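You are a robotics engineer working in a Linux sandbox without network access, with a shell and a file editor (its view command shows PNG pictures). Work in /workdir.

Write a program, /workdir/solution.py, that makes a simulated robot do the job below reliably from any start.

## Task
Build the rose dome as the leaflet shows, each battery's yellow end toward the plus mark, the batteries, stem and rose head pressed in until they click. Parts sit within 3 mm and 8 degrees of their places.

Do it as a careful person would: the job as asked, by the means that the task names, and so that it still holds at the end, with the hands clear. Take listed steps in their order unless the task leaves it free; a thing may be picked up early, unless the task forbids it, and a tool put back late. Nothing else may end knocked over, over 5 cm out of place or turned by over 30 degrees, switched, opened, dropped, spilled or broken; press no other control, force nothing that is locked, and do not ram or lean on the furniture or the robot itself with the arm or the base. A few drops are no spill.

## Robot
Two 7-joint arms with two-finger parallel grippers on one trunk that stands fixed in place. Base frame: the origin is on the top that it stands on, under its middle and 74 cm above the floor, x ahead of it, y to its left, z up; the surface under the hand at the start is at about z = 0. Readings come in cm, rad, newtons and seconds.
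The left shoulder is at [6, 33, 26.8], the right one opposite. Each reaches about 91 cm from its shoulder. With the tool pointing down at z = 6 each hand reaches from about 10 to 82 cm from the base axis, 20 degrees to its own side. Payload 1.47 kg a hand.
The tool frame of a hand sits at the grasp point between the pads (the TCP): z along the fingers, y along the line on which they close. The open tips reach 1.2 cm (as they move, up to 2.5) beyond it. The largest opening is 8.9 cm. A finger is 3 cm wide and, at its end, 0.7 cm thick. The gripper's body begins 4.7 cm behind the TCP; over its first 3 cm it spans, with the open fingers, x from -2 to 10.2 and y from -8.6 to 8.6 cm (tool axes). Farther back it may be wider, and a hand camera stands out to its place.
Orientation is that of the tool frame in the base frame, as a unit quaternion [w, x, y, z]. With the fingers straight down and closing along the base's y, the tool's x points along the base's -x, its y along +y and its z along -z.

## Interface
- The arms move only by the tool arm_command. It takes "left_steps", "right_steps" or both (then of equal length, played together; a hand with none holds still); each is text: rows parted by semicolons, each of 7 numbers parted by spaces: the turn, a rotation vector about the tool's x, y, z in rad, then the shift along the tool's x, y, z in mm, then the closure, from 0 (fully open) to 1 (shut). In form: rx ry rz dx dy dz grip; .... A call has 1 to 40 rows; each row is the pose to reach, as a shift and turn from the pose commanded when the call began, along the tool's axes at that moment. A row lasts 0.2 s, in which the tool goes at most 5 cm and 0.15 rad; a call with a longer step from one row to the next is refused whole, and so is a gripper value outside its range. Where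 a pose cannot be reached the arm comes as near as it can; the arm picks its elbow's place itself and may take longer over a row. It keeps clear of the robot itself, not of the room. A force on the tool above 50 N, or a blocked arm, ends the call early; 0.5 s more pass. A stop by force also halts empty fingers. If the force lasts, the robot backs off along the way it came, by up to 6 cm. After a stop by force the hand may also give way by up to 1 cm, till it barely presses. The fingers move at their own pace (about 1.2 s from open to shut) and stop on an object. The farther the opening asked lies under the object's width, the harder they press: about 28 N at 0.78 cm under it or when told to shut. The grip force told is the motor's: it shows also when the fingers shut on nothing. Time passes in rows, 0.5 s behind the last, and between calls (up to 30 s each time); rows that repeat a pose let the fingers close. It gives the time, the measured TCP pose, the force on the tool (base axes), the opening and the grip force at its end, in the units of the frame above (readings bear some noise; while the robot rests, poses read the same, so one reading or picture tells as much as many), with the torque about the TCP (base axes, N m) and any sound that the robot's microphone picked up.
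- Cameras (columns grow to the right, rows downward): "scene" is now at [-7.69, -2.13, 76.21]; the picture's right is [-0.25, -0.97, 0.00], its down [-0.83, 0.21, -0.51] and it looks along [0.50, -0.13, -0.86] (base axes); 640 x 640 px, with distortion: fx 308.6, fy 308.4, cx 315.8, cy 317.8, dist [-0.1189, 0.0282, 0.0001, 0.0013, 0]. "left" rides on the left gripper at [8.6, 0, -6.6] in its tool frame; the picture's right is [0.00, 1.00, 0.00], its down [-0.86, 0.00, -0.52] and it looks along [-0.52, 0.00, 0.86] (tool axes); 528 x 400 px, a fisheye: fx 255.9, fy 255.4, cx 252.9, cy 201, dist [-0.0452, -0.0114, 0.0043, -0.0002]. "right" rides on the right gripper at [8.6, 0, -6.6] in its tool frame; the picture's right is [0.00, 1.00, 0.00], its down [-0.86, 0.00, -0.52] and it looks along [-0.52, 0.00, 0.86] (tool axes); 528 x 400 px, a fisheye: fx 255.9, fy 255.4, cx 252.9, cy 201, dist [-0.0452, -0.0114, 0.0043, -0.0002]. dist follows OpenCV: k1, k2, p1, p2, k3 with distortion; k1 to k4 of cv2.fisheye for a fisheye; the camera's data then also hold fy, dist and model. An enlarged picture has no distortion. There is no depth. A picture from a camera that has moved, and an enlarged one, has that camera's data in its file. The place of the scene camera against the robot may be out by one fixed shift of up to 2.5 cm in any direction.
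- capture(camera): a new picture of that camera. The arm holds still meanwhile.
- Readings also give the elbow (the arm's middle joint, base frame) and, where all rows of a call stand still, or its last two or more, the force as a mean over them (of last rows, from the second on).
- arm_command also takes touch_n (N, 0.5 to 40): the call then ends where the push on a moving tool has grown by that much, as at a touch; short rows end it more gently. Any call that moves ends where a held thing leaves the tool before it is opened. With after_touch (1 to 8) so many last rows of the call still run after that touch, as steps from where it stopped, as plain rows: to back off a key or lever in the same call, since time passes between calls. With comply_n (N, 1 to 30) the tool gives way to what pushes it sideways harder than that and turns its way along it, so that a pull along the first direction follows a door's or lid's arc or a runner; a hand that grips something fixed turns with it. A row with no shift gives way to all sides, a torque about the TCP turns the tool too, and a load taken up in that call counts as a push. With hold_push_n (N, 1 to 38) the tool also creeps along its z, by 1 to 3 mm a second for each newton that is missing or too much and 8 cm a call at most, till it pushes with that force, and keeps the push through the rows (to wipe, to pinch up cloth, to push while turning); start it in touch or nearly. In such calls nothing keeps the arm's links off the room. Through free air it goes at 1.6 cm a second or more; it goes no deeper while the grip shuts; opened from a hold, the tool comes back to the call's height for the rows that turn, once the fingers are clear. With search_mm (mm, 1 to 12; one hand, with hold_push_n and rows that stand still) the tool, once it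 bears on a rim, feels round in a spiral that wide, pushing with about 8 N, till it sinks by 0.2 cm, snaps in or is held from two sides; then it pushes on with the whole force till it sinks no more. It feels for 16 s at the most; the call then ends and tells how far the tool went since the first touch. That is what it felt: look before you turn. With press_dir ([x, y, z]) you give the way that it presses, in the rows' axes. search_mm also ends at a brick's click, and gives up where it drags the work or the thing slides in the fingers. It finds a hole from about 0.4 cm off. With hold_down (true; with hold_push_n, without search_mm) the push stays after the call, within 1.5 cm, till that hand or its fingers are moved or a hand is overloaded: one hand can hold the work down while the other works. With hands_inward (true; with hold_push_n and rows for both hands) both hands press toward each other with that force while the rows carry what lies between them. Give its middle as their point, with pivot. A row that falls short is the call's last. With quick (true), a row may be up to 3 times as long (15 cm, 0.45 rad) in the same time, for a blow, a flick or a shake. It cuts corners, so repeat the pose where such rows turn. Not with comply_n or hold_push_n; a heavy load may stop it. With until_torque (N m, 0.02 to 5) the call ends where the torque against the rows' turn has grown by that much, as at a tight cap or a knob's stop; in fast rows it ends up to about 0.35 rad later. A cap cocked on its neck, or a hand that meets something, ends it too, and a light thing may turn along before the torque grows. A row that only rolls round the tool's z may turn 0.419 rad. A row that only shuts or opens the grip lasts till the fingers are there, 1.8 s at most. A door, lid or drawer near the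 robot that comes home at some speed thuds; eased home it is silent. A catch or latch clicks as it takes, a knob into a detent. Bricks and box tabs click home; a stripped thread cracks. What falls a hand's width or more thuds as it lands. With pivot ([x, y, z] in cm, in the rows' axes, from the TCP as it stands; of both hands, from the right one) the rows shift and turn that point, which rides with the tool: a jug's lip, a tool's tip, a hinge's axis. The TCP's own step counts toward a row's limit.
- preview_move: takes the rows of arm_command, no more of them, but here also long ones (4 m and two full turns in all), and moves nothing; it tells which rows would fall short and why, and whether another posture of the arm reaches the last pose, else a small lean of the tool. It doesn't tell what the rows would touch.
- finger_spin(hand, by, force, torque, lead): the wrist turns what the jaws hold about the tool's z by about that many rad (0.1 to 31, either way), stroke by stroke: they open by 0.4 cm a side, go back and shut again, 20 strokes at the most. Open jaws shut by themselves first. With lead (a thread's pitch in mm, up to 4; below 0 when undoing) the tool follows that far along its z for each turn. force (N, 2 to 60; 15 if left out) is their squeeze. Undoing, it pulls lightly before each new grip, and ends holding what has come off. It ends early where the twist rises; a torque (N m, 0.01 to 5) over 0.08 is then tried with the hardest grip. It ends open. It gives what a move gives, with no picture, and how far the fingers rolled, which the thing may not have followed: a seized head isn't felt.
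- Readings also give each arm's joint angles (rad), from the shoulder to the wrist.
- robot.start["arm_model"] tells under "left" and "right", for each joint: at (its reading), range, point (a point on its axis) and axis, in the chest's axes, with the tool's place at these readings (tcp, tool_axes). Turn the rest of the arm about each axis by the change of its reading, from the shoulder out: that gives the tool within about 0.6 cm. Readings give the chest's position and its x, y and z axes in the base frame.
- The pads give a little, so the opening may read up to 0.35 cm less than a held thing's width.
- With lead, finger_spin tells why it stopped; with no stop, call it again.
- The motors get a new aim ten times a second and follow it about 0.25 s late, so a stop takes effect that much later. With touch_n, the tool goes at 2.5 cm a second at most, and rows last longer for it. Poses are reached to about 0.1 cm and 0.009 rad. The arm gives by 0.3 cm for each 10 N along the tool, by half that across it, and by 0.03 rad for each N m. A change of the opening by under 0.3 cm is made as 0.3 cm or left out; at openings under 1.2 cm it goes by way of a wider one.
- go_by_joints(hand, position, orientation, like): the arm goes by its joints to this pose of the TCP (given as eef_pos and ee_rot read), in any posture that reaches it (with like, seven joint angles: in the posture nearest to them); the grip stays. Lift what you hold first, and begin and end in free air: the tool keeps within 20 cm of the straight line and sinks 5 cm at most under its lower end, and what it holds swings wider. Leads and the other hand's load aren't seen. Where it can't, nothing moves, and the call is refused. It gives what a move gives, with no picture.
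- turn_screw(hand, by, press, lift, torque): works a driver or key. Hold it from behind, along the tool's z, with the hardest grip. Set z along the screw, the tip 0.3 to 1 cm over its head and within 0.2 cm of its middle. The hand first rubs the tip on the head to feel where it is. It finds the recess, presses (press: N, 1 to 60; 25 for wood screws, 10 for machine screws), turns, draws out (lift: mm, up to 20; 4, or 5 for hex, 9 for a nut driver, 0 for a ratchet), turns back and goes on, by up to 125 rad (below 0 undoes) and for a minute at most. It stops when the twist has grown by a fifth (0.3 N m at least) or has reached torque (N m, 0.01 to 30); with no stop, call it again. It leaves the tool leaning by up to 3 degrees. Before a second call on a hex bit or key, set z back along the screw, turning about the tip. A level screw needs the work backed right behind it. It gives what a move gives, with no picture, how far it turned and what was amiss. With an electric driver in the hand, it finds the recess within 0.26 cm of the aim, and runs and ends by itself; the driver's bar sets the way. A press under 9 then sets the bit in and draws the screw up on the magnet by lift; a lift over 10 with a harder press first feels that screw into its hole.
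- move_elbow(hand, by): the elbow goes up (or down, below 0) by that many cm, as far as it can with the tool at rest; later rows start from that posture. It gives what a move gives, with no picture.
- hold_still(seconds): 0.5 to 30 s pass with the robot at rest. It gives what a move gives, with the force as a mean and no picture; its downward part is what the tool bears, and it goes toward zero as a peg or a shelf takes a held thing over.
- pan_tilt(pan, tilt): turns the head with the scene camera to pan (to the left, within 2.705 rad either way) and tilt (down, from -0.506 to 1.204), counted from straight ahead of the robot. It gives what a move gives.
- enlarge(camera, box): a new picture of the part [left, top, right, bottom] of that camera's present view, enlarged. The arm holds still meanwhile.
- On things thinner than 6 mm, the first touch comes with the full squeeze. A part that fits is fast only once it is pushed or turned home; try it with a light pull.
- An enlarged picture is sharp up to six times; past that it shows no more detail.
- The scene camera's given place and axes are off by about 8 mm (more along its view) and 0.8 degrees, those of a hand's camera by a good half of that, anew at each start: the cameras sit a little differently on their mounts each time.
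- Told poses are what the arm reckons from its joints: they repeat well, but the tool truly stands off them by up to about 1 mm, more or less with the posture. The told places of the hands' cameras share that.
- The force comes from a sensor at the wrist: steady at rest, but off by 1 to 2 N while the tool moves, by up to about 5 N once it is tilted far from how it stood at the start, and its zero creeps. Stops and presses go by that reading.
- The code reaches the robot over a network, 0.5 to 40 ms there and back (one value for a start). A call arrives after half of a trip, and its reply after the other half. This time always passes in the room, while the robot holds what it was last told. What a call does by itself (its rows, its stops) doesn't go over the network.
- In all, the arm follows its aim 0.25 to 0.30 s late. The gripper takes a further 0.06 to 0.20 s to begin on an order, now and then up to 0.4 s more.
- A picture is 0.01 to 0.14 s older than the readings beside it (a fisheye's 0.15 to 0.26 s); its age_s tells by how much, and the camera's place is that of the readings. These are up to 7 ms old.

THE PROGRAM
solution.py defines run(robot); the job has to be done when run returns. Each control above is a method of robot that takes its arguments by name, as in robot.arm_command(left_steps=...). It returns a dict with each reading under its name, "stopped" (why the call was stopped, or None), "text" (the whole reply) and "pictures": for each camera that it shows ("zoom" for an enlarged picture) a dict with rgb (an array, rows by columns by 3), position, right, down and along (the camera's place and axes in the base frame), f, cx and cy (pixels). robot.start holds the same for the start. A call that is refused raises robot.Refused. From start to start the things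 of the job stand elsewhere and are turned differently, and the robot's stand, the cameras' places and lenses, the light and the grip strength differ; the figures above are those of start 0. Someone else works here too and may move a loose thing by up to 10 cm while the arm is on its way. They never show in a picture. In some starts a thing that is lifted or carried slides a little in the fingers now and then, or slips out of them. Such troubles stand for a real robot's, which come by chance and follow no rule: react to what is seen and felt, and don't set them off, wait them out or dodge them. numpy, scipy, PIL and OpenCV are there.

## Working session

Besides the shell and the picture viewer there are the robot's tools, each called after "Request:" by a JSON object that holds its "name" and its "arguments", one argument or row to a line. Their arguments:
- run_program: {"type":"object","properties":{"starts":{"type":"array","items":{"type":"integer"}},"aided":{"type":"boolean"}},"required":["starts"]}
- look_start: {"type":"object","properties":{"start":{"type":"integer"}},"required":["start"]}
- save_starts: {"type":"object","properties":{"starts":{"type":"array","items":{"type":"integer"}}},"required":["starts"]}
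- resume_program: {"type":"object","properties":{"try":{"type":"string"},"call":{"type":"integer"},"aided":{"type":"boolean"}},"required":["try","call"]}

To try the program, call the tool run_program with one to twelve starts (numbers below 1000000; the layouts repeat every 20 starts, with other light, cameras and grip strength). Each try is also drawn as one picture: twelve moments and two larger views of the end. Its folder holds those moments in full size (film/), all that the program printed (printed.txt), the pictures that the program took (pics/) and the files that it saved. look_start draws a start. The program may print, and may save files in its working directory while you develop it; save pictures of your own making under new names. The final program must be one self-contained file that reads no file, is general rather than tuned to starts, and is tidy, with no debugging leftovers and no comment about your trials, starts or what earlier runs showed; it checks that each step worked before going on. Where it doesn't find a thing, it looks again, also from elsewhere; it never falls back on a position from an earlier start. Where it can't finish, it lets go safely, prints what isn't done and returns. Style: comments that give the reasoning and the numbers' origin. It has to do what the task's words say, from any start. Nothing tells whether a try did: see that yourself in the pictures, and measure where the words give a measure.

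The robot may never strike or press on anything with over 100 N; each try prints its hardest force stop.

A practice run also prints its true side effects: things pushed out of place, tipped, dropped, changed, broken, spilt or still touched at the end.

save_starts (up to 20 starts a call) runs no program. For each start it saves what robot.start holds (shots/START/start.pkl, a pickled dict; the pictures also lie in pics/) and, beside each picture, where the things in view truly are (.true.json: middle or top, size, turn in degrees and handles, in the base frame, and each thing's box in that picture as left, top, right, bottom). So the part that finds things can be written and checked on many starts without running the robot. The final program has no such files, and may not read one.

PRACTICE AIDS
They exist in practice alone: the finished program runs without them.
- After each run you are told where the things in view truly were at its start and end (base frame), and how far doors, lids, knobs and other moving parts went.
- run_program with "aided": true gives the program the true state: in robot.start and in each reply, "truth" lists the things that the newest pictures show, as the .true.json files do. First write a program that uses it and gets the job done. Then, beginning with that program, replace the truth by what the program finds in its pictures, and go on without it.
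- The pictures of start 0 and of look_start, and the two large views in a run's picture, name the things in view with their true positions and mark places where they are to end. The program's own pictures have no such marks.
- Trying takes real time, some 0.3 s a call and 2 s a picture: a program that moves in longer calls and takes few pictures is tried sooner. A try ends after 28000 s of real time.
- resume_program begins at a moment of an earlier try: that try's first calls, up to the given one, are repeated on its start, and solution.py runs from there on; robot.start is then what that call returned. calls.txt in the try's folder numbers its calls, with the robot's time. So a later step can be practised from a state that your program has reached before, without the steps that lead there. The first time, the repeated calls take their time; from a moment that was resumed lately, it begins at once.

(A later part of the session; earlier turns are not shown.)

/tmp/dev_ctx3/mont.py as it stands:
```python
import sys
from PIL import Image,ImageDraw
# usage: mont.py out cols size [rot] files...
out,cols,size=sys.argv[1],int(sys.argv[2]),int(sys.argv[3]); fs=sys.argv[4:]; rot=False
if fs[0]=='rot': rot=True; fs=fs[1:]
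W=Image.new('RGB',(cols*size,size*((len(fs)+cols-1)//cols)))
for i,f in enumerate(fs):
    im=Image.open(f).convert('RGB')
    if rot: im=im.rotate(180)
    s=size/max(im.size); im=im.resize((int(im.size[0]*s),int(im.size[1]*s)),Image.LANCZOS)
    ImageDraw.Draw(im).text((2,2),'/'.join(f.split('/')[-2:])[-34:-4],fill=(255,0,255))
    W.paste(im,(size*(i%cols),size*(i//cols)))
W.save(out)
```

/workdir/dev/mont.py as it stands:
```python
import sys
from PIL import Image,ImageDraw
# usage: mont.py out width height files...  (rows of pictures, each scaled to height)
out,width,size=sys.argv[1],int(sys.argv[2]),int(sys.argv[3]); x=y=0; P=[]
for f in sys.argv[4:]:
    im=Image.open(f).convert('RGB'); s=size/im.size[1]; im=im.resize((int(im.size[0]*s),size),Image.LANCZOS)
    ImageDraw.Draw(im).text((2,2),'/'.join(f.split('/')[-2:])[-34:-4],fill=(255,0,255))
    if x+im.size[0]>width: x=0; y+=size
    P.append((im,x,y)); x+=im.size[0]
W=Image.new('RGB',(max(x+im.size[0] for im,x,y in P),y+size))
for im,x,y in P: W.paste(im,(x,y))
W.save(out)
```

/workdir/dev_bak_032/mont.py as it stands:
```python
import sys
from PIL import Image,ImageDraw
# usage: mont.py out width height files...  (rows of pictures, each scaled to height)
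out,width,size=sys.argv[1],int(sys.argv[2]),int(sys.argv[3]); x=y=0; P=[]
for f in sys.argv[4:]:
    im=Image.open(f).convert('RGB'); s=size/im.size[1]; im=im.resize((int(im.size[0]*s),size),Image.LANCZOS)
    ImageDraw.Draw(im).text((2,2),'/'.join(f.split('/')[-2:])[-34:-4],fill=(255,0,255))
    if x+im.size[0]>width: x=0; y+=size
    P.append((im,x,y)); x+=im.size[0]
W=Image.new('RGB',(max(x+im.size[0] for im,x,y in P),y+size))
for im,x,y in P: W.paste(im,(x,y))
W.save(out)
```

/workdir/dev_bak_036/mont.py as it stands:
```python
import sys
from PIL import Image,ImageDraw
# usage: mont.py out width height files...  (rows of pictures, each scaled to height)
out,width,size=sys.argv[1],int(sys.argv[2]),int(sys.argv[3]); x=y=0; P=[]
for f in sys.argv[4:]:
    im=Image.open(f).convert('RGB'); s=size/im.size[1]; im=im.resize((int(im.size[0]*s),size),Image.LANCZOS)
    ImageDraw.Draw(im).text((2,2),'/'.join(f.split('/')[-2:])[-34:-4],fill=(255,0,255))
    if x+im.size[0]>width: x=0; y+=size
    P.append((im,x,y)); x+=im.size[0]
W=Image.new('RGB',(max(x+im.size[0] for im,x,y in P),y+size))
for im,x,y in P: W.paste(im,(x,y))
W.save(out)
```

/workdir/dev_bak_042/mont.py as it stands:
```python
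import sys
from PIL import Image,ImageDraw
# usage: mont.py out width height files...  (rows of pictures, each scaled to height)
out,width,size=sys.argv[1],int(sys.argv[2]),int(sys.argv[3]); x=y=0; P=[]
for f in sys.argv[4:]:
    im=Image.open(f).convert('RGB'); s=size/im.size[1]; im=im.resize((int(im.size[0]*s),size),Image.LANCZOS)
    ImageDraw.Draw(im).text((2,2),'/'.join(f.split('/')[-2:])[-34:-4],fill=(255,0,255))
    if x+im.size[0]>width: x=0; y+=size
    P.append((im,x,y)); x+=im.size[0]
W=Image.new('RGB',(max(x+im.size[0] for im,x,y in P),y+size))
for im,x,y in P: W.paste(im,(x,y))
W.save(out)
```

Request:
{"name": "run_program", "arguments": {
  "starts": [120,121,122,123,124,125,126,127,128,129],
  "aided": true
}}

```text
start 120: the program ran to its end; ended at 833 s after 623 calls; force stops 0; side effects: none; picture: runs/043_start120/film.png
truly, at the start (base frame, cm): marble dome base middle [38.2, -13.1, 3.2], turned 128.0 degrees; moss cover middle [20.2, -30.5, 2.0], turned -97.0 degrees; light ring middle [24.2, 26.2, 0.6], turned -146.0 degrees; large leaf pair middle [15.9, 15.4, 0.9], turned 141.0 degrees; small leaf trio middle [32.8, 5.9, 0.9], turned 101.0 degrees; sepal star middle [36.1, 31.0, 1.6], turned 112.0 degrees; clear dome middle [43.4, -43.6, 10.4], turned 69.0 degrees; satin bow middle [27.1, -57.3, 1.4], turned 65.0 degrees; battery middle [20.9, -14.4, 0.7], turned 47.0 degrees; battery middle [9.6, 3.4, 0.7], turned 90.0 degrees; rose stem middle [43.8, 31.6, 5.1], turned -87.0 degrees; silk rose head middle [15.5, -4.8, 2.0], turned 95.0 degrees; leaflet middle [63.3, -15.8, 13.3], turned -89.0 degrees; peg board middle [40.2, 22.9, 1.4], turned -87.0 degrees; battery rest middle [19.8, 0.0, 0.6], turned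 -113.0 degrees
truly, at the end (base frame, cm): marble dome base middle [38.2, -13.0, 3.2], turned 128.0 degrees; moss cover middle [38.2, -13.1, 4.4], turned -149.0 degrees; light ring middle [38.2, -13.1, 5.8], turned -52.0 degrees; large leaf pair middle [38.2, -13.1, 7.8], turned 128.0 degrees; small leaf trio middle [37.9, -12.6, 9.5], turned 128.0 degrees; sepal star middle [38.3, -12.9, 11.0], turned 56.0 degrees; clear dome middle [38.1, -13.0, 12.0], turned 129.0 degrees; satin bow middle [38.1, -12.9, 21.0], turned 123.0 degrees; rose stem middle [38.2, -13.0, 8.7], turned -160.0 degrees; silk rose head middle [38.1, -12.9, 14.7], turned 69.0 degrees
The rose dome is built.

start 121: the program ran to its end; ended at 790 s after 611 calls; force stops 0; side effects: none; picture: runs/043_start121/film.png
truly, at the start (base frame, cm): marble dome base middle [33.2, 2.5, 3.2], turned -170.0 degrees; moss cover middle [17.3, -16.1, 2.0], turned -151.0 degrees; light ring middle [29.4, 28.4, 0.6], turned -151.0 degrees; large leaf pair middle [19.1, 30.6, 0.9], turned -153.0 degrees; small leaf trio middle [34.9, 46.8, 1.0], turned -14.0 degrees; sepal star middle [48.6, 11.6, 0.6], turned 72.0 degrees; clear dome middle [38.7, -14.6, 10.4], turned -169.0 degrees; satin bow middle [33.0, -33.3, 1.4], turned -67.0 degrees; battery middle [15.7, 1.4, 0.7], turned -145.0 degrees; battery middle [46.7, 5.3, 0.7], turned 97.0 degrees; rose stem middle [47.8, 44.0, 5.1], turned -90.0 degrees; silk rose head middle [57.7, 44.0, 2.0], turned -12.0 degrees; leaflet middle [63.9, 8.1, 13.3], turned -90.0 degrees; peg board middle [43.8, 35.5, 1.4], turned -90.0 degrees; battery rest middle [28.3, 19.5, 0.6], turned -90.0 degrees
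truly, at the end (base frame, cm): marble dome base middle [33.2, 2.6, 3.2], turned -171.0 degrees; moss cover middle [33.3, 2.6, 4.4], turned -119.0 degrees; light ring middle [33.3, 2.5, 5.8], turned -171.0 degrees; large leaf pair middle [33.3, 2.5, 7.8], turned -171.0 degrees; small leaf trio middle [33.5, 3.1, 9.5], turned 70.0 degrees; sepal star middle [33.4, 2.8, 11.0], turned 45.0 degrees; clear dome middle [33.3, 2.7, 12.0], turned 178.0 degrees; satin bow middle [33.3, 2.7, 21.0], turned 6.0 degrees; battery middle [32.8, 5.4, 3.5], turned -170.0 degrees; battery middle [33.7, -0.3, 3.5], turned -171.0 degrees; rose stem middle [33.2, 2.6, 8.7], turned -170.0 degrees; silk rose head middle [33.3, 2.7, 14.7], turned 19.0 degrees
leaf pair: the fingers closed to 0.0 cm, and not on it
The rose dome is built.

start 122: the program ran to its end; ended at 899 s after 687 calls; force stops 0; side effects: none; picture: runs/043_start122/film.png
truly, at the start (base frame, cm): marble dome base middle [21.7, -1.4, 3.2], turned -96.0 degrees; moss cover middle [43.9, -6.1, 2.0], turned -87.0 degrees; light ring middle [33.5, 43.6, 0.6], turned 63.0 degrees; large leaf pair middle [42.5, 49.9, 1.9], turned 100.0 degrees; small leaf trio middle [43.1, 22.0, 0.9], turned 31.0 degrees; sepal star middle [49.8, 10.3, 0.6], turned 96.0 degrees; clear dome middle [47.6, -33.0, 10.4], turned 147.0 degrees; satin bow middle [23.0, -30.8, 1.4], turned -106.0 degrees; battery middle [37.2, 9.9, 0.7], turned 60.0 degrees; battery middle [25.0, 47.5, 0.7], turned -79.0 degrees; rose stem middle [50.3, 48.3, 5.1], turned -90.0 degrees; silk rose head middle [31.2, 27.7, 3.6], turned -73.0 degrees; leaflet middle [65.9, 1.1, 13.3], turned -86.0 degrees; peg board middle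 [46.3, 39.8, 1.4], turned -90.0 degrees; battery rest middle [29.2, 27.2, 0.6], turned -104.0 degrees
truly, at the end (base frame, cm): marble dome base middle [21.7, -1.5, 3.2], turned -95.0 degrees; moss cover middle [21.7, -1.5, 4.4], turned -139.0 degrees; light ring middle [21.7, -1.6, 5.8], turned -5.0 degrees; large leaf pair middle [21.7, -1.5, 7.8], turned -97.0 degrees; small leaf trio middle [22.3, -1.3, 9.5], turned 24.0 degrees; sepal star middle [21.6, -1.3, 11.0], turned 119.0 degrees; clear dome middle [21.6, -1.4, 12.0], turned -174.0 degrees; satin bow middle [21.6, -1.4, 21.0], turned -104.0 degrees; battery middle [18.8, -1.2, 3.4], turned -95.0 degrees; battery middle [24.6, -1.7, 3.4], turned -95.0 degrees; rose stem middle [21.7, -1.5, 8.7], turned 177.0 degrees; silk rose head middle [21.6, -1.4, 14.7], turned 79.0 degrees
dome: the fingers closed to 0.0 cm, and not on it
bow: the bow is gone from where it was
bow: the bow is gone from where it was
bow: the bow is gone from where it was
bow: the bow is gone from where it was
bow: the bow is gone from where it was
Stopped: the bow would not go in.
Not built in: bow.

start 123: the program ran to its end; ended at 851 s after 654 calls; force stops 0; side effects: none; picture: runs/043_start123/film.png
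truly, at the start (base frame, cm): marble dome base middle [42.8, 1.6, 3.2], turned 41.0 degrees; moss cover middle [11.3, -12.4, 2.0], turned 71.0 degrees; light ring middle [64.5, 31.7, 0.6], turned 3.0 degrees; large leaf pair middle [9.4, 13.4, 0.9], turned 48.0 degrees; small leaf trio middle [33.8, 56.5, 0.9], turned 41.0 degrees; sepal star middle [45.1, 18.6, 0.6], turned -162.0 degrees; clear dome middle [45.4, -23.5, 10.4], turned 5.0 degrees; satin bow middle [30.3, -19.8, 1.4], turned 59.0 degrees; battery middle [22.0, -8.4, 0.7], turned 127.0 degrees; battery middle [28.2, -7.0, 0.7], turned 64.0 degrees; rose stem middle [47.8, 44.0, 5.1], turned -90.0 degrees; silk rose head middle [31.9, 17.7, 2.2], turned 167.0 degrees; battery rest middle [26.5, 21.2, 0.6], turned -95.0 degrees; leaflet middle [68.2, -4.4, 13.3], turned -90.0 degrees; peg board middle [43.8, 35.5, 1.4], turned -90.0 degrees
truly, at the end (base frame, cm): marble dome base middle [42.7, 1.6, 3.2], turned 40.0 degrees; moss cover middle [42.7, 1.5, 4.4], turned 89.0 degrees; light ring middle [42.8, 1.6, 5.8], turned -50.0 degrees; large leaf pair middle [42.7, 1.7, 7.8], turned 40.0 degrees; small leaf trio middle [42.8, 0.9, 9.5], turned -80.0 degrees; sepal star middle [42.5, 1.6, 11.0], turned -177.0 degrees; clear dome middle [42.7, 1.5, 12.0], turned 23.0 degrees; satin bow middle [42.8, 1.5, 21.0], turned 40.0 degrees; battery middle [44.6, -0.6, 3.5], turned 41.0 degrees; battery middle [40.8, 3.8, 3.4], turned 40.0 degrees; rose stem middle [42.7, 1.6, 8.7], turned -117.0 degrees; silk rose head middle [42.7, 1.7, 14.7], turned 47.0 degrees
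sepal star: the fingers closed to 0.0 cm, and not on it
bow: it sits loose, 0.1 cm and 8 degrees off its place
The rose dome is built.

start 124: the program ran to its end; ended at 961 s after 727 calls; force stops 0; side effects: none; picture: runs/043_start124/film.png
truly, at the start (base frame, cm): marble dome base middle [21.8, -12.1, 3.2], turned -96.0 degrees; moss cover middle [3.2, -21.6, 2.0], turned 0.0 degrees; light ring middle [37.7, -26.6, 0.6], turned -11.0 degrees; large leaf pair middle [42.6, 7.6, 0.9], turned -29.0 degrees; small leaf trio middle [34.0, 45.1, 0.9], turned 104.0 degrees; sepal star middle [37.7, -5.4, 0.6], turned -139.0 degrees; clear dome middle [41.9, -43.3, 10.4], turned 177.0 degrees; satin bow middle [15.9, -51.1, 1.4], turned -52.0 degrees; battery middle [26.3, 1.4, 0.7], turned -19.0 degrees; battery middle [35.3, -12.3, 0.7], turned -81.0 degrees; rose stem middle [42.8, 34.0, 5.1], turned -90.0 degrees; silk rose head middle [49.2, 33.5, 2.0], turned -153.0 degrees; battery rest middle [23.3, 9.5, 0.6], turned -90.0 degrees; peg board middle [38.8, 25.5, 1.4], turned -90.0 degrees; leaflet middle [62.0, -17.4, 13.3], turned -93.0 degrees; floral foam block middle [68.0, -55.8, 5.5], turned -99.0 degrees
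truly, at the end (base frame, cm): marble dome base middle [21.8, -12.1, 3.2], turned -96.0 degrees; moss cover middle [21.8, -12.1, 4.4], turned -51.0 degrees; light ring middle [21.8, -12.2, 5.8], turned -6.0 degrees; large leaf pair middle [21.9, -12.2, 7.8], turned -96.0 degrees; small leaf trio middle [22.4, -11.9, 9.5], turned 23.0 degrees; sepal star middle [21.7, -12.2, 11.0], turned -168.0 degrees; clear dome middle [21.8, -12.0, 12.0], turned -96.0 degrees; satin bow middle [21.9, -11.7, 22.7], turned 87.0 degrees; battery middle [18.9, -11.8, 3.5], turned -97.0 degrees; battery middle [24.7, -12.4, 3.5], turned -96.0 degrees; rose stem middle [21.8, -12.1, 8.7], turned -179.0 degrees; silk rose head middle [21.8, -12.0, 14.7], turned 26.0 degrees
bow: the bow is gone from where it was
bow: the bow is gone from where it was
bow: the bow is gone from where it was
bow: the bow is gone from where it was
bow: the bow is gone from where it was
Stopped: the bow would not go in.
Not built in: bow.

start 125: the program ran to its end; ended at 852 s after 662 calls; force stops 0; side effects: none; picture: runs/043_start125/film.png
truly, at the start (base frame, cm): marble dome base middle [38.6, -12.0, 3.2], turned -7.0 degrees; moss cover middle [20.1, -19.7, 2.0], turned -148.0 degrees; light ring middle [22.4, -0.5, 0.6], turned -76.0 degrees; large leaf pair middle [30.7, 30.4, 0.9], turned 85.0 degrees; small leaf trio middle [44.0, 38.1, 1.9], turned -176.0 degrees; sepal star middle [8.4, 14.2, 0.6], turned 98.0 degrees; clear dome middle [44.5, -35.6, 10.4], turned 102.0 degrees; satin bow middle [28.9, -34.9, 1.4], turned -120.0 degrees; battery middle [40.7, 4.4, 0.7], turned 104.0 degrees; battery middle [11.7, -0.9, 0.7], turned 143.0 degrees; rose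 stem middle [48.3, 42.4, 5.1], turned -87.0 degrees; silk rose head middle [21.6, 15.7, 3.2], turned -121.0 degrees; leaflet middle [60.7, -2.0, 13.3], turned -90.0 degrees; battery rest middle [22.1, 15.6, 0.6], turned -86.0 degrees; peg board middle [44.7, 33.7, 1.4], turned -87.0 degrees
truly, at the end (base frame, cm): marble dome base middle [38.6, -12.0, 3.2], turned -8.0 degrees; moss cover middle [38.6, -11.9, 4.4], turned -179.0 degrees; light ring middle [38.6, -12.0, 5.8], turned -97.0 degrees; large leaf pair middle [38.6, -12.0, 7.8], turned 174.0 degrees; small leaf trio middle [38.4, -11.4, 9.5], turned 111.0 degrees; sepal star middle [38.5, -11.8, 11.0], turned 135.0 degrees; clear dome middle [38.5, -12.0, 12.0], turned 116.0 degrees; satin bow middle [38.5, -12.1, 21.0], turned -8.0 degrees; battery middle [39.0, -9.1, 3.5], turned -7.0 degrees; battery middle [38.2, -14.8, 3.5], turned -7.0 degrees; rose stem middle [38.6, -12.0, 8.7], turned -95.0 degrees; silk rose head middle [38.5, -11.8, 14.7], turned 53.0 degrees
moss cover: the fingers closed to 0.0 cm, and not on it
bow: it sits loose, 0.1 cm and 7 degrees off its place
The rose dome is built.

start 126: the program ran to its end; ended at 799 s after 629 calls; force stops 0; side effects: none; picture: runs/043_start126/film.png
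truly, at the start (base frame, cm): marble dome base middle [28.5, -10.0, 3.2], turned -94.0 degrees; moss cover middle [7.9, -17.4, 2.0], turned -66.0 degrees; light ring middle [14.2, 2.8, 0.6], turned -29.0 degrees; large leaf pair middle [42.9, 0.2, 0.9], turned 157.0 degrees; small leaf trio middle [44.1, 12.5, 0.9], turned 7.0 degrees; sepal star middle [61.0, 29.1, 0.6], turned -108.0 degrees; clear dome middle [32.3, -35.0, 10.4], turned 86.0 degrees; satin bow middle [20.6, -50.3, 1.4], turned 95.0 degrees; battery middle [18.6, 18.3, 0.7], turned 172.0 degrees; battery middle [31.1, 7.8, 0.7], turned 121.0 degrees; rose stem middle [42.7, 34.4, 5.1], turned -91.0 degrees; silk rose head middle [18.0, 23.3, 2.0], turned -108.0 degrees; leaflet middle [60.4, -12.4, 13.3], turned -90.0 degrees; peg board middle [38.6, 25.9, 1.4], turned -91.0 degrees
truly, at the end (base frame, cm): marble dome base middle [28.3, -9.9, 3.2], turned -94.0 degrees; moss cover middle [28.3, -9.9, 4.4], turned -92.0 degrees; light ring middle [28.3, -9.9, 5.8], turned -49.0 degrees; large leaf pair middle [28.4, -10.0, 7.8], turned -95.0 degrees; small leaf trio middle [28.9, -9.7, 9.5], turned 21.0 degrees; sepal star middle [28.2, -10.0, 11.0], turned -167.0 degrees; clear dome middle [28.4, -9.9, 12.0], turned 150.0 degrees; satin bow middle [28.4, -10.0, 21.0], turned 85.0 degrees; battery middle [31.2, -10.1, 3.4], turned -94.0 degrees; battery middle [25.4, -9.7, 3.6], turned -93.0 degrees; rose stem middle [28.3, -9.9, 8.7], turned -163.0 degrees; silk rose head middle [28.4, -9.8, 14.7], turned 28.0 degrees
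The rose dome is built.

start 127: the program ran to its end; ended at 1002 s after 772 calls; force stops 0; side effects: none; picture: runs/043_start127/film.png
truly, at the start (base frame, cm): marble dome base middle [35.3, -5.9, 3.2], turned -105.0 degrees; moss cover middle [24.0, -24.3, 2.0], turned 170.0 degrees; light ring middle [49.3, -14.1, 0.6], turned -114.0 degrees; large leaf pair middle [37.8, 35.3, 1.9], turned 38.0 degrees; small leaf trio middle [19.1, 0.2, 1.7], turned 66.0 degrees; sepal star middle [32.6, 11.4, 0.6], turned 79.0 degrees; clear dome middle [46.1, -28.0, 10.4], turned -1.0 degrees; satin bow middle [29.8, -40.0, 1.4], turned -153.0 degrees; battery middle [35.4, -21.6, 0.7], turned -40.0 degrees; battery middle [61.9, 25.3, 0.7], turned 120.0 degrees; rose stem middle [47.8, 34.0, 5.1], turned -90.0 degrees; silk rose head middle [23.4, 20.9, 2.0], turned -109.0 degrees; peg board middle [43.8, 25.5, 1.4], turned -90.0 degrees; leaflet middle [66.3, -3.3, 13.3], turned -87.0 degrees; battery rest middle [16.1, -0.3, 0.6], turned -87.0 degrees
truly, at the end (base frame, cm): marble dome base middle [35.3, -5.9, 3.2], turned -105.0 degrees; moss cover middle [35.3, -5.8, 4.4], turned 133.0 degrees; light ring middle [35.3, -5.8, 5.8], turned -105.0 degrees; large leaf pair middle [35.3, -6.0, 7.8], turned -106.0 degrees; small leaf trio middle [35.8, -5.8, 9.5], turned 14.0 degrees; sepal star middle [35.3, -5.7, 11.0], turned 111.0 degrees; clear dome middle [35.3, -5.8, 12.0], turned 28.0 degrees; satin bow middle [35.4, -5.7, 21.0], turned -106.0 degrees; battery middle [32.5, -5.1, 3.4], turned -105.0 degrees; battery middle [38.1, -6.7, 3.5], turned -105.0 degrees; rose stem middle [35.3, -5.9, 8.7], turned -103.0 degrees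; silk rose head middle [35.2, -5.8, 14.7], turned 106.0 degrees
battery: the battery is gone from where it was
moss cover: the base is gone from where it was
bow: it does not go home
bow: it sits loose, 0.1 cm and 9 degrees off its place
The rose dome is built.

start 128: the program ran to its end; ended at 794 s after 604 calls; force stops 0; side effects: none; picture: runs/043_start128/film.png
truly, at the start (base frame, cm): marble dome base middle [37.1, 5.6, 3.2], turned 0.0 degrees; moss cover middle [15.7, -17.6, 2.0], turned 173.0 degrees; light ring middle [31.1, 31.8, 0.6], turned -12.0 degrees; large leaf pair middle [28.6, 39.5, 0.9], turned -180.0 degrees; small leaf trio middle [50.3, 33.0, 1.9], turned 12.0 degrees; sepal star middle [28.0, 19.5, 0.6], turned -150.0 degrees; clear dome middle [47.0, -32.9, 10.4], turned 84.0 degrees; satin bow middle [30.9, -27.7, 1.4], turned -34.0 degrees; battery middle [22.7, -2.4, 0.7], turned 111.0 degrees; battery middle [26.7, 25.3, 0.7], turned -167.0 degrees; rose stem middle [50.0, 43.4, 5.1], turned -95.0 degrees; silk rose head middle [8.7, 12.0, 2.0], turned 88.0 degrees; leaflet middle [58.4, 0.0, 13.3], turned -90.0 degrees; peg board middle [45.2, 35.4, 1.4], turned -95.0 degrees; twine spool middle [74.8, 62.0, 3.4], turned -90.0 degrees
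truly, at the end (base frame, cm): marble dome base middle [37.0, 5.5, 3.2], turned 0.0 degrees; moss cover middle [37.0, 5.5, 4.4], turned -168.0 degrees; light ring middle [37.1, 5.5, 5.8], turned 0.0 degrees; large leaf pair middle [37.1, 5.5, 7.8], turned 180.0 degrees; small leaf trio middle [37.6, 5.6, 9.5], turned 0.0 degrees; sepal star middle [36.8, 5.4, 11.0], turned -145.0 degrees; clear dome middle [37.0, 5.4, 12.0], turned 151.0 degrees; satin bow middle [36.9, 5.4, 21.0], turned -2.0 degrees; battery middle [37.0, 2.6, 3.5], turned 0.0 degrees; battery middle [37.0, 8.4, 3.4], turned 0.0 degrees; rose stem middle [37.0, 5.5, 8.7], turned -140.0 degrees; silk rose head middle [37.1, 5.6, 14.7], turned 9.0 degrees
The rose dome is built.

start 129: the program ran to its end; ended at 953 s after 734 calls; force stops 0; side effects: none; picture: runs/043_start129/film.png
truly, at the start (base frame, cm): marble dome base middle [19.4, -7.0, 3.2], turned 111.0 degrees; moss cover middle [46.6, -22.0, 2.0], turned -83.0 degrees; light ring middle [22.4, 21.9, 0.6], turned 113.0 degrees; large leaf pair middle [29.7, 37.5, 0.9], turned 95.0 degrees; small leaf trio middle [46.4, 27.4, 1.9], turned 97.0 degrees; sepal star middle [9.2, 8.1, 0.6], turned -16.0 degrees; clear dome middle [50.3, -40.8, 10.4], turned -104.0 degrees; satin bow middle [17.3, -43.4, 1.4], turned -154.0 degrees; battery middle [22.6, -25.4, 0.7], turned 20.0 degrees; battery middle [45.2, -6.1, 0.7], turned 23.0 degrees; rose stem middle [49.7, 36.7, 5.1], turned -89.0 degrees; silk rose head middle [50.4, 14.1, 2.5], turned -126.0 degrees; leaflet middle [66.6, -6.9, 13.3], turned -93.0 degrees; battery rest middle [28.3, 9.5, 0.6], turned -90.0 degrees; peg board middle [45.9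, 28.1, 1.4], turned -89.0 degrees
truly, at the end (base frame, cm): marble dome base middle [19.4, -7.0, 3.2], turned 110.0 degrees; moss cover middle [19.4, -6.9, 4.4], turned -84.0 degrees; light ring middle [19.5, -6.9, 5.8], turned 156.0 degrees; large leaf pair middle [19.4, -7.0, 7.8], turned -69.0 degrees; small leaf trio middle [20.0, -7.2, 9.5], turned -11.0 degrees; sepal star middle [19.6, -7.0, 11.0], turned -35.0 degrees; clear dome middle [19.4, -7.0, 12.0], turned -40.0 degrees; satin bow middle [19.4, -7.0, 21.0], turned -70.0 degrees; battery middle [16.7, -8.0, 3.5], turned 110.0 degrees; battery middle [22.1, -6.0, 3.5], turned 111.0 degrees; rose stem middle [19.4, -7.0, 8.7], turned -179.0 degrees; silk rose head middle [19.5, -6.9, 14.7], turned 14.0 degrees
bow: it does not go home
bow: it sits loose, 0.1 cm and 8 degrees off its place
The rose dome is built.
```

```bash
cd /workdir; python3 dev/sum.py runs/043* | grep -E "^##|^bow|^pair|<|!" | cut -c1-900
```

```text
## 043_start120
pair: g.68 c1.37 b.72z-.01 h[-.04 .07 .].67 v-.01 b.75z-.01 i[.04 -.04 .01]t0.0 .77 R
bow: g.77 c2.11 b.62z-.02 h[-.03 .04 .01].67 <SLIP bow [ 38.13 -12.94 21.87] 2.77 0.4 None> i[. .09 -.01]t4.7 .49 b.89z-. i[-.03 .02 -.]t0.0 .78 <END 832.9>
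## 043_start121
 <MOVED base [32.47 3.18 -0. ] [33.71 2.24 -0. ]> tips right 1.0 free [-0.01, -0.056, 0.055] [-0.31 -0.06  0.27] tips left 1.0 free [0.053, 0.006, -0.012] [-0.13 -0.34 -0.24]
pair: g.64 c0.0 <TROUBLE leaf pair the fingers closed to 0.0 cm, and not on it>
pair: <MOVED leaf pair [19.07 30.76 -0.03] [22.82 36.51 0. ]> g.66 c1.36 b.57z-.01 h[-.04 .13 -.].38 v.02 b.51z-.01 i[.01 -.01 -.12]t0.9 .66 L
bow: g.79 c2.35 b.60z-.06 h[.06 -.02 -.].54 <SLIP bow [33.34 2.82 22.27] 2.73 0.0 None> i[-.04 .04 -.02]t2.9 .44 b.93z. i[.06 .11 .]t0.0 .74 <END 790.2>
## 043_start122
pair: g.58 c1.36 b.54z-.02 h[.02 -.03 .01].58 v5.58 v5.59 S[-.04 .14 -.04] v-.04 b.64z-.01 i[-.01 .01 -.03]t1.1 .68 L
dome: g.71 c0.0 <TROUBLE dome the fingers closed to 0.0 cm, and not on it>
dome: <MOVED dome [ 47.5 -32.93 -0.1 ] [ 42. -40.68 0. ]> g.65 c2.16 b.37z. h[.02 -.03 -.01].67 v-.08 b.94z-. i[-.07 .04 .]t0.0 .82 R
bow: g.66 c2.08 b.62z.01 h[.04 -.06 .01].68 <SLIP bow [21.66 -1.46 22.44] 2.72 0.1 None> i[-1.18 -.89 .08]t3.9 .10 <TROUBLE bow the bow is gone from where it was>
bow: <FIND bow> <TROUBLE bow the bow is gone from where it was>
bow: <FIND bow> <TROUBLE bow the bow is gone from where it was>
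bow: <FIND bow> <TROUBLE bow the bow is gone from where it was>
bow: <FIND bow> <TROUBLE bow the bow is gone from where it was> <GAVE UP the bow would not go in> <END 899.1>
## 043_start123
pair: g.66 c1.37 b.56z-. h[-.09 .07 -.].39 v1.77 v-.1 b.54z-.01 i[.08 .02 -.02]t0.4 .63 R
star: g.61 c0.0 <TROUBLE sepal star the fingers closed to 0.0 cm, and not on it>
star: <MOVED sepal star [45.25 18.69 -0.15] [51.25 20.49 0. ]> g.58 c3.43 b.53z-.01 h[. .05 .01].48 v-.16 b.54z-.01 i[.05 -.01 -.15]t1.0 .56 L
bow: g.72 c2.33 b.63z-.04 h[-.05 .05 .].57 <SLIP bow [42.71 1.56 22.37] 2.71 0.1 None> i[.05 -.01 -.07]t8.1 .43 <TROUBLE bow it sits loose, 0.1 cm and 8 degrees off its place>
bow: g.44 c2.93 b.59z-.03 h[-.04 .03 .01].51 v-.06 i[.02 .02 -.07]t0.2 .44 b.87z-. i[-.01 -.07 -.]t0.0 .78 <END 851.2>
## 043_start124
pair: g.69 c1.36 b.60z-.01 h[-.12 .01 -.].40 v-.06 b.50z-.01 i[.01 -.05 -.07]t0.3 .62 L
bow: g.82 c2.04 b.54z-.03 h[-.02 .03 -.].71 <SLIP bow [ 21.84 -11.97 22.4 ] 2.79 0.0 None> i[-.12 -2.24 .14]t13.1 .15 <TROUBLE bow the bow is gone from where it was>
bow: <FIND bow> <TROUBLE bow the bow is gone from where it was>
bow: <FIND bow> <TROUBLE bow the bow is gone from where it was>
bow: <FIND bow> <TROUBLE bow the bow is gone from where it was>
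bow: <FIND bow> <TROUBLE bow the bow is gone from where it was> <GAVE UP the bow would not go in> <END 960.5>
## 043_start125
cover: g.68 c0.0 <TROUBLE moss cover the fingers closed to 0.0 cm, and not on it>
cover: <MOVED moss cover [ 20.05 -19.77 -0.06] [ 15.25 -23.37 0. ]> g.90 c2.45 b.70z.05 h[-.03 -.02 .01].78 v1.5 v-.12 b.84z-.03 i[-.01 .05 -.03]t0.0 .84 R
pair: g.65 c1.36 b.78z-.01 h[-.13 . -.].66 v5.47 v-. b.73z-.02 i[.03 . -.02]t1.3 .71 R
bow: g.66 c2.07 b.67z-.01 h[-.2 .02 .].47 <SLIP bow [ 38.54 -12. 22.44] 2.75 0.1 None> i[-.08 .01 -.]t6.6 .61 <TROUBLE bow it sits loose, 0.1 cm and 7 degrees off its place>
bow: g.43 c2.92 b.61z-.03 h[-.03 .05 -.].56 v-.06 i[. -.06 -.01]t0.0 .44 b.84z-. i[.01 -.03 -.]t0.0 .65 <END 852.0>
## 043_start126
battery: <MAKE WAY rose head> g.78 g.98 c5.04 h[.09 .05 -.19].00 v.12 g.80 c1.43 b.77z-. h[.02 -.08 .].84 v.44 p28.8 *snap p31.5 b.76z-.01 i[-.02 -.09 -.09]t0.5 .57 R
pair: g.59 c1.36 b.69z-.03 h[.02 -.01 .].58 v-.02 b.69z-.02 i[-.01 -.05 .01]t0.9 .67 L
bow: g.66 c2.35 b.54z-.01 h[-.05 -.09 -.].52 <SLIP bow [28.33 -9.89 22.4 ] 2.75 0.4 None> i[-.02 -.08 -.09]t0.7 .44 b.94z-. i[.06 .04 -.]t0.0 .83 <END 798.7>
## 043_start127
battery: <TROUBLE battery the battery is gone from where it was>
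battery: <FIND battery> g.74 c1.44 b.75z.05 h[-.06 .01 -.].91 v.52 p8.2 *snap p8.7 b.77z.07 i[.02 -. .04]t0.9 .55 L
cover: g.72 c2.44 <TROUBLE moss cover the base is gone from where it was>
cover: v-.02 <FIND base> g.74 c2.44 b.84z.04 h[-.03 -.01 -.].87 v1.42 v-.1 b.77z-. i[.02 -.01 -.01]t0.0 .76 L
pair: g.56 c1.36 b.73z-.03 h[. .04 .01].57 v-.01 b.69z-.03 i[.03 -.02 .01]t0.8 .69 L
bow: g.70 c2.12 b.51z-.03 h[.03 -.05 -.].69 v2.25 v2.01 v1.97 b.59z-.02 h[.73 .2 -.17].36 v3.65 b.64z-.01 h[.01 -.02 -.].35 v3.65 <TROUBLE bow it does not go home>
bow: v1.22 g.73 c2.28 b.53z.01 h[.05 -.04 .].53 <SLIP bow [35.36 -5.73 22.41] 2.76 0.1 None> i[-.05 -.03 -.1]t8.8 .49 <TROUBLE bow it sits loose, 0.1 cm and 9 degrees off its place>
bow: g.39 c2.92 b.65z-.03 h[.03 -.02 .].60 v.08 i[.1 .07 .02]t0.0 .40 b.96z-. i[. .08 .]t0.0 .70 <END 1002.0>
## 043_start128
pair: g.56 c1.36 b.65z-.01 h[-.06 -.05 .].65 v-.02 b.76z-.02 i[.02 .03 .02]t0.4 .69 L
bow: g.82 c2.28 b.60z.01 h[.06 -.11 .01].60 <SLIP bow [37.04 5.41 22.44] 2.71 0.1 None> i[-.03 .01 .03]t1.3 .41 b.87z-. i[.01 -.12 .]t0.0 .59 <END 794.3>
## 043_start129
pair: g.59 c1.36 b.64z-.01 h[.05 .01 .].64 v.01 b.70z-.01 i[.01 .04 -.02]t0.1 .68 R
bow: g.74 c2.29 b.65z-.03 h[.05 -.02 -.].79 v2.63 v2.62 v2.62 b.49z-.03 h[.23 -.04 .].25 v2.51 v2.51 v2.51 b.44z-.04 h[.24 . .].21 v2.49 v2.49 v2.49 <TROUBLE bow it does not go home>
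bow: v2.34 g.71 c2.09 b.61z. h[-.11 -.06 -.].45 <SLIP bow [19.48 -6.78 22.4 ] 2.81 0.0 None> i[.06 .01 -.04]t7.5 .60 <TROUBLE bow it sits loose, 0.1 cm and 8 degrees off its place>
bow: g.46 c2.93 b.62z-.05 h[-.04 -.05 -.01].66 v-.05 i[.03 -.04 .02]t0.2 .49 b.96z-. i[.05 -.02 -.]t0.0 .65 <END 952.9>
```

```bash
cd /workdir; for s in 123 127; do echo "--- $s"; sed -n '/===== bow/,$p' runs/043_start$s/log.txt | grep -v -E "cpu|^plan|^backdrop|^glance|^base" | cut -c1-170; done; python3 dev/mont.py /tmp/m.png 1600 400 runs/043_start123/s*held_bow* runs/043_start122/s*held_bow* runs/043_start125/s*held_bow* runs/043_start129/s*held_bow*; python3 dev/mont.py /tmp/m2.png 1600 400 runs/043_start122/s*inspect_bow* runs/043_start124/s*inspect_bow* runs/043_start123/s*inspect_bow*
```

```text
--- 123
===== bow 731.2
gauge [ 30.35 -19.76  -0.07] moved [-0.06  0.03 -0.07] yaw 59.6 tilt 0.0 score 0.72
closed 2.33 14.0 off [0.04 0.   0.02] F [0.2 0.4 1. ]
held [-0.05  0.05  0.  ] [0.09 0.38 0.15] score 0.57 gap 2.04
SLIP bow [42.71  1.56 22.37] 2.71 0.1 None
inspect [ 0.05 -0.01 -0.07] turn 8.1 score 0.43
TROUBLE bow it sits loose, 0.1 cm and 8 degrees off its place
===== bow 786.3
gauge [42.69  1.47 19.56] moved [-0.03 -0.07  0.09] yaw 31.7 tilt 0.0 score 0.44
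closed 2.93 28.0 off [ 0.01 -0.01  0.05] F [0.2 0.  0.9]
held [-0.04  0.03  0.01] [0.12 0.09 0.16] score 0.51 gap 2.93
eased 2.93 4.6
lowered [ 0.04 -0.03 -0.06] F [0.  0.1 0.8] M [-0.03, 0.04, 0.02] 2.93 3
inspect [ 0.02  0.02 -0.07] turn 0.2 score 0.44
inspect [-0.01 -0.07 -0.  ] turn 0.0 score 0.78
END 851.2
--- 127
===== bow 802.9
gauge [ 29.76 -39.95  -0.02] moved [-0.01 -0.07 -0.02] yaw 26.9 tilt 0.0 score 0.70
closed 2.12 10.4 off [0.04 0.01 0.01] F [-1.3  0.2  0.7]
held [ 0.03 -0.05 -0.  ] [-0.06  0.04  0.11] score 0.69 gap 2.08
eased 2.81 1.6
lowered [0.05 0.03 2.25] F [-0.3 -0.3  0.2] M [-0.03, -0.09, 0.05] 2.96 3
lowered [ 0.04 -0.01  2.01] F [-0.4 -0.7  0.2] M [0.01, -0.09, 0.04] 2.96 3
lowered [ 0.02 -0.01  1.97] F [-0.5 -0.8  0.2] M [-0.06, -0.08, 0.05] 2.96 3
held [ 0.73  0.2  -0.17] [-0.06 -1.24  2.46] score 0.36 gap 2.96
lowered [0.05 0.01 3.65] F [-0.1 -0.1  1.3] M [0.02, -0.09, 0.03] 2.96 3
held [ 0.01 -0.02 -0.  ] [ 0.24  0.5  -0.32] score 0.35 gap 2.96
lowered [-0.01  0.09  3.65] F [-0.8  0.4  1. ] M [-0.07, -0.2, 0.06] 2.96 3
TROUBLE bow it does not go home
===== bow 869.8
lowered [-0.06  0.04  1.22] F [ 0.1 -0.3 -0.5] M [0.05, -0.17, 0.01] 2.96 3
gauge [ 28.9  -39.76  -0.03] moved [-0.04 -0.1  -0.03] yaw 19.7 tilt 0.0 score 0.73
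closed 2.28 14.7 off [ 0.03 -0.03  0.02] F [-1.   0.3  1.6]
held [ 0.05 -0.04  0.  ] [ 0.06  0.3  -0.13] score 0.53 gap 2.08
SLIP bow [35.36 -5.73 22.41] 2.76 0.1 None
inspect [-0.05 -0.03 -0.1 ] turn 8.8 score 0.49
TROUBLE bow it sits loose, 0.1 cm and 9 degrees off its place
===== bow 924.5
gauge [35.28 -5.81 19.66] moved [ 0.04 -0.05  0.14] yaw 66.2 tilt 0.0 score 0.39
closed 2.92 27.8 off [ 0.05  0.02 -0.04] F [-0.2 -0.2  0. ]
held [ 0.03 -0.02  0.  ] [-0.06  0.02  0.61] score 0.60 gap 2.92
eased 2.92 4.8
lowered [0.09 0.01 0.08] F [-0.4  0.3  0.9] M [0.05, -0.04, 0.01] 2.92 3
inspect [0.1  0.07 0.02] turn 0.0 score 0.40
inspect [0.   0.08 0.  ] turn 0.0 score 0.70
END 1002.0
```

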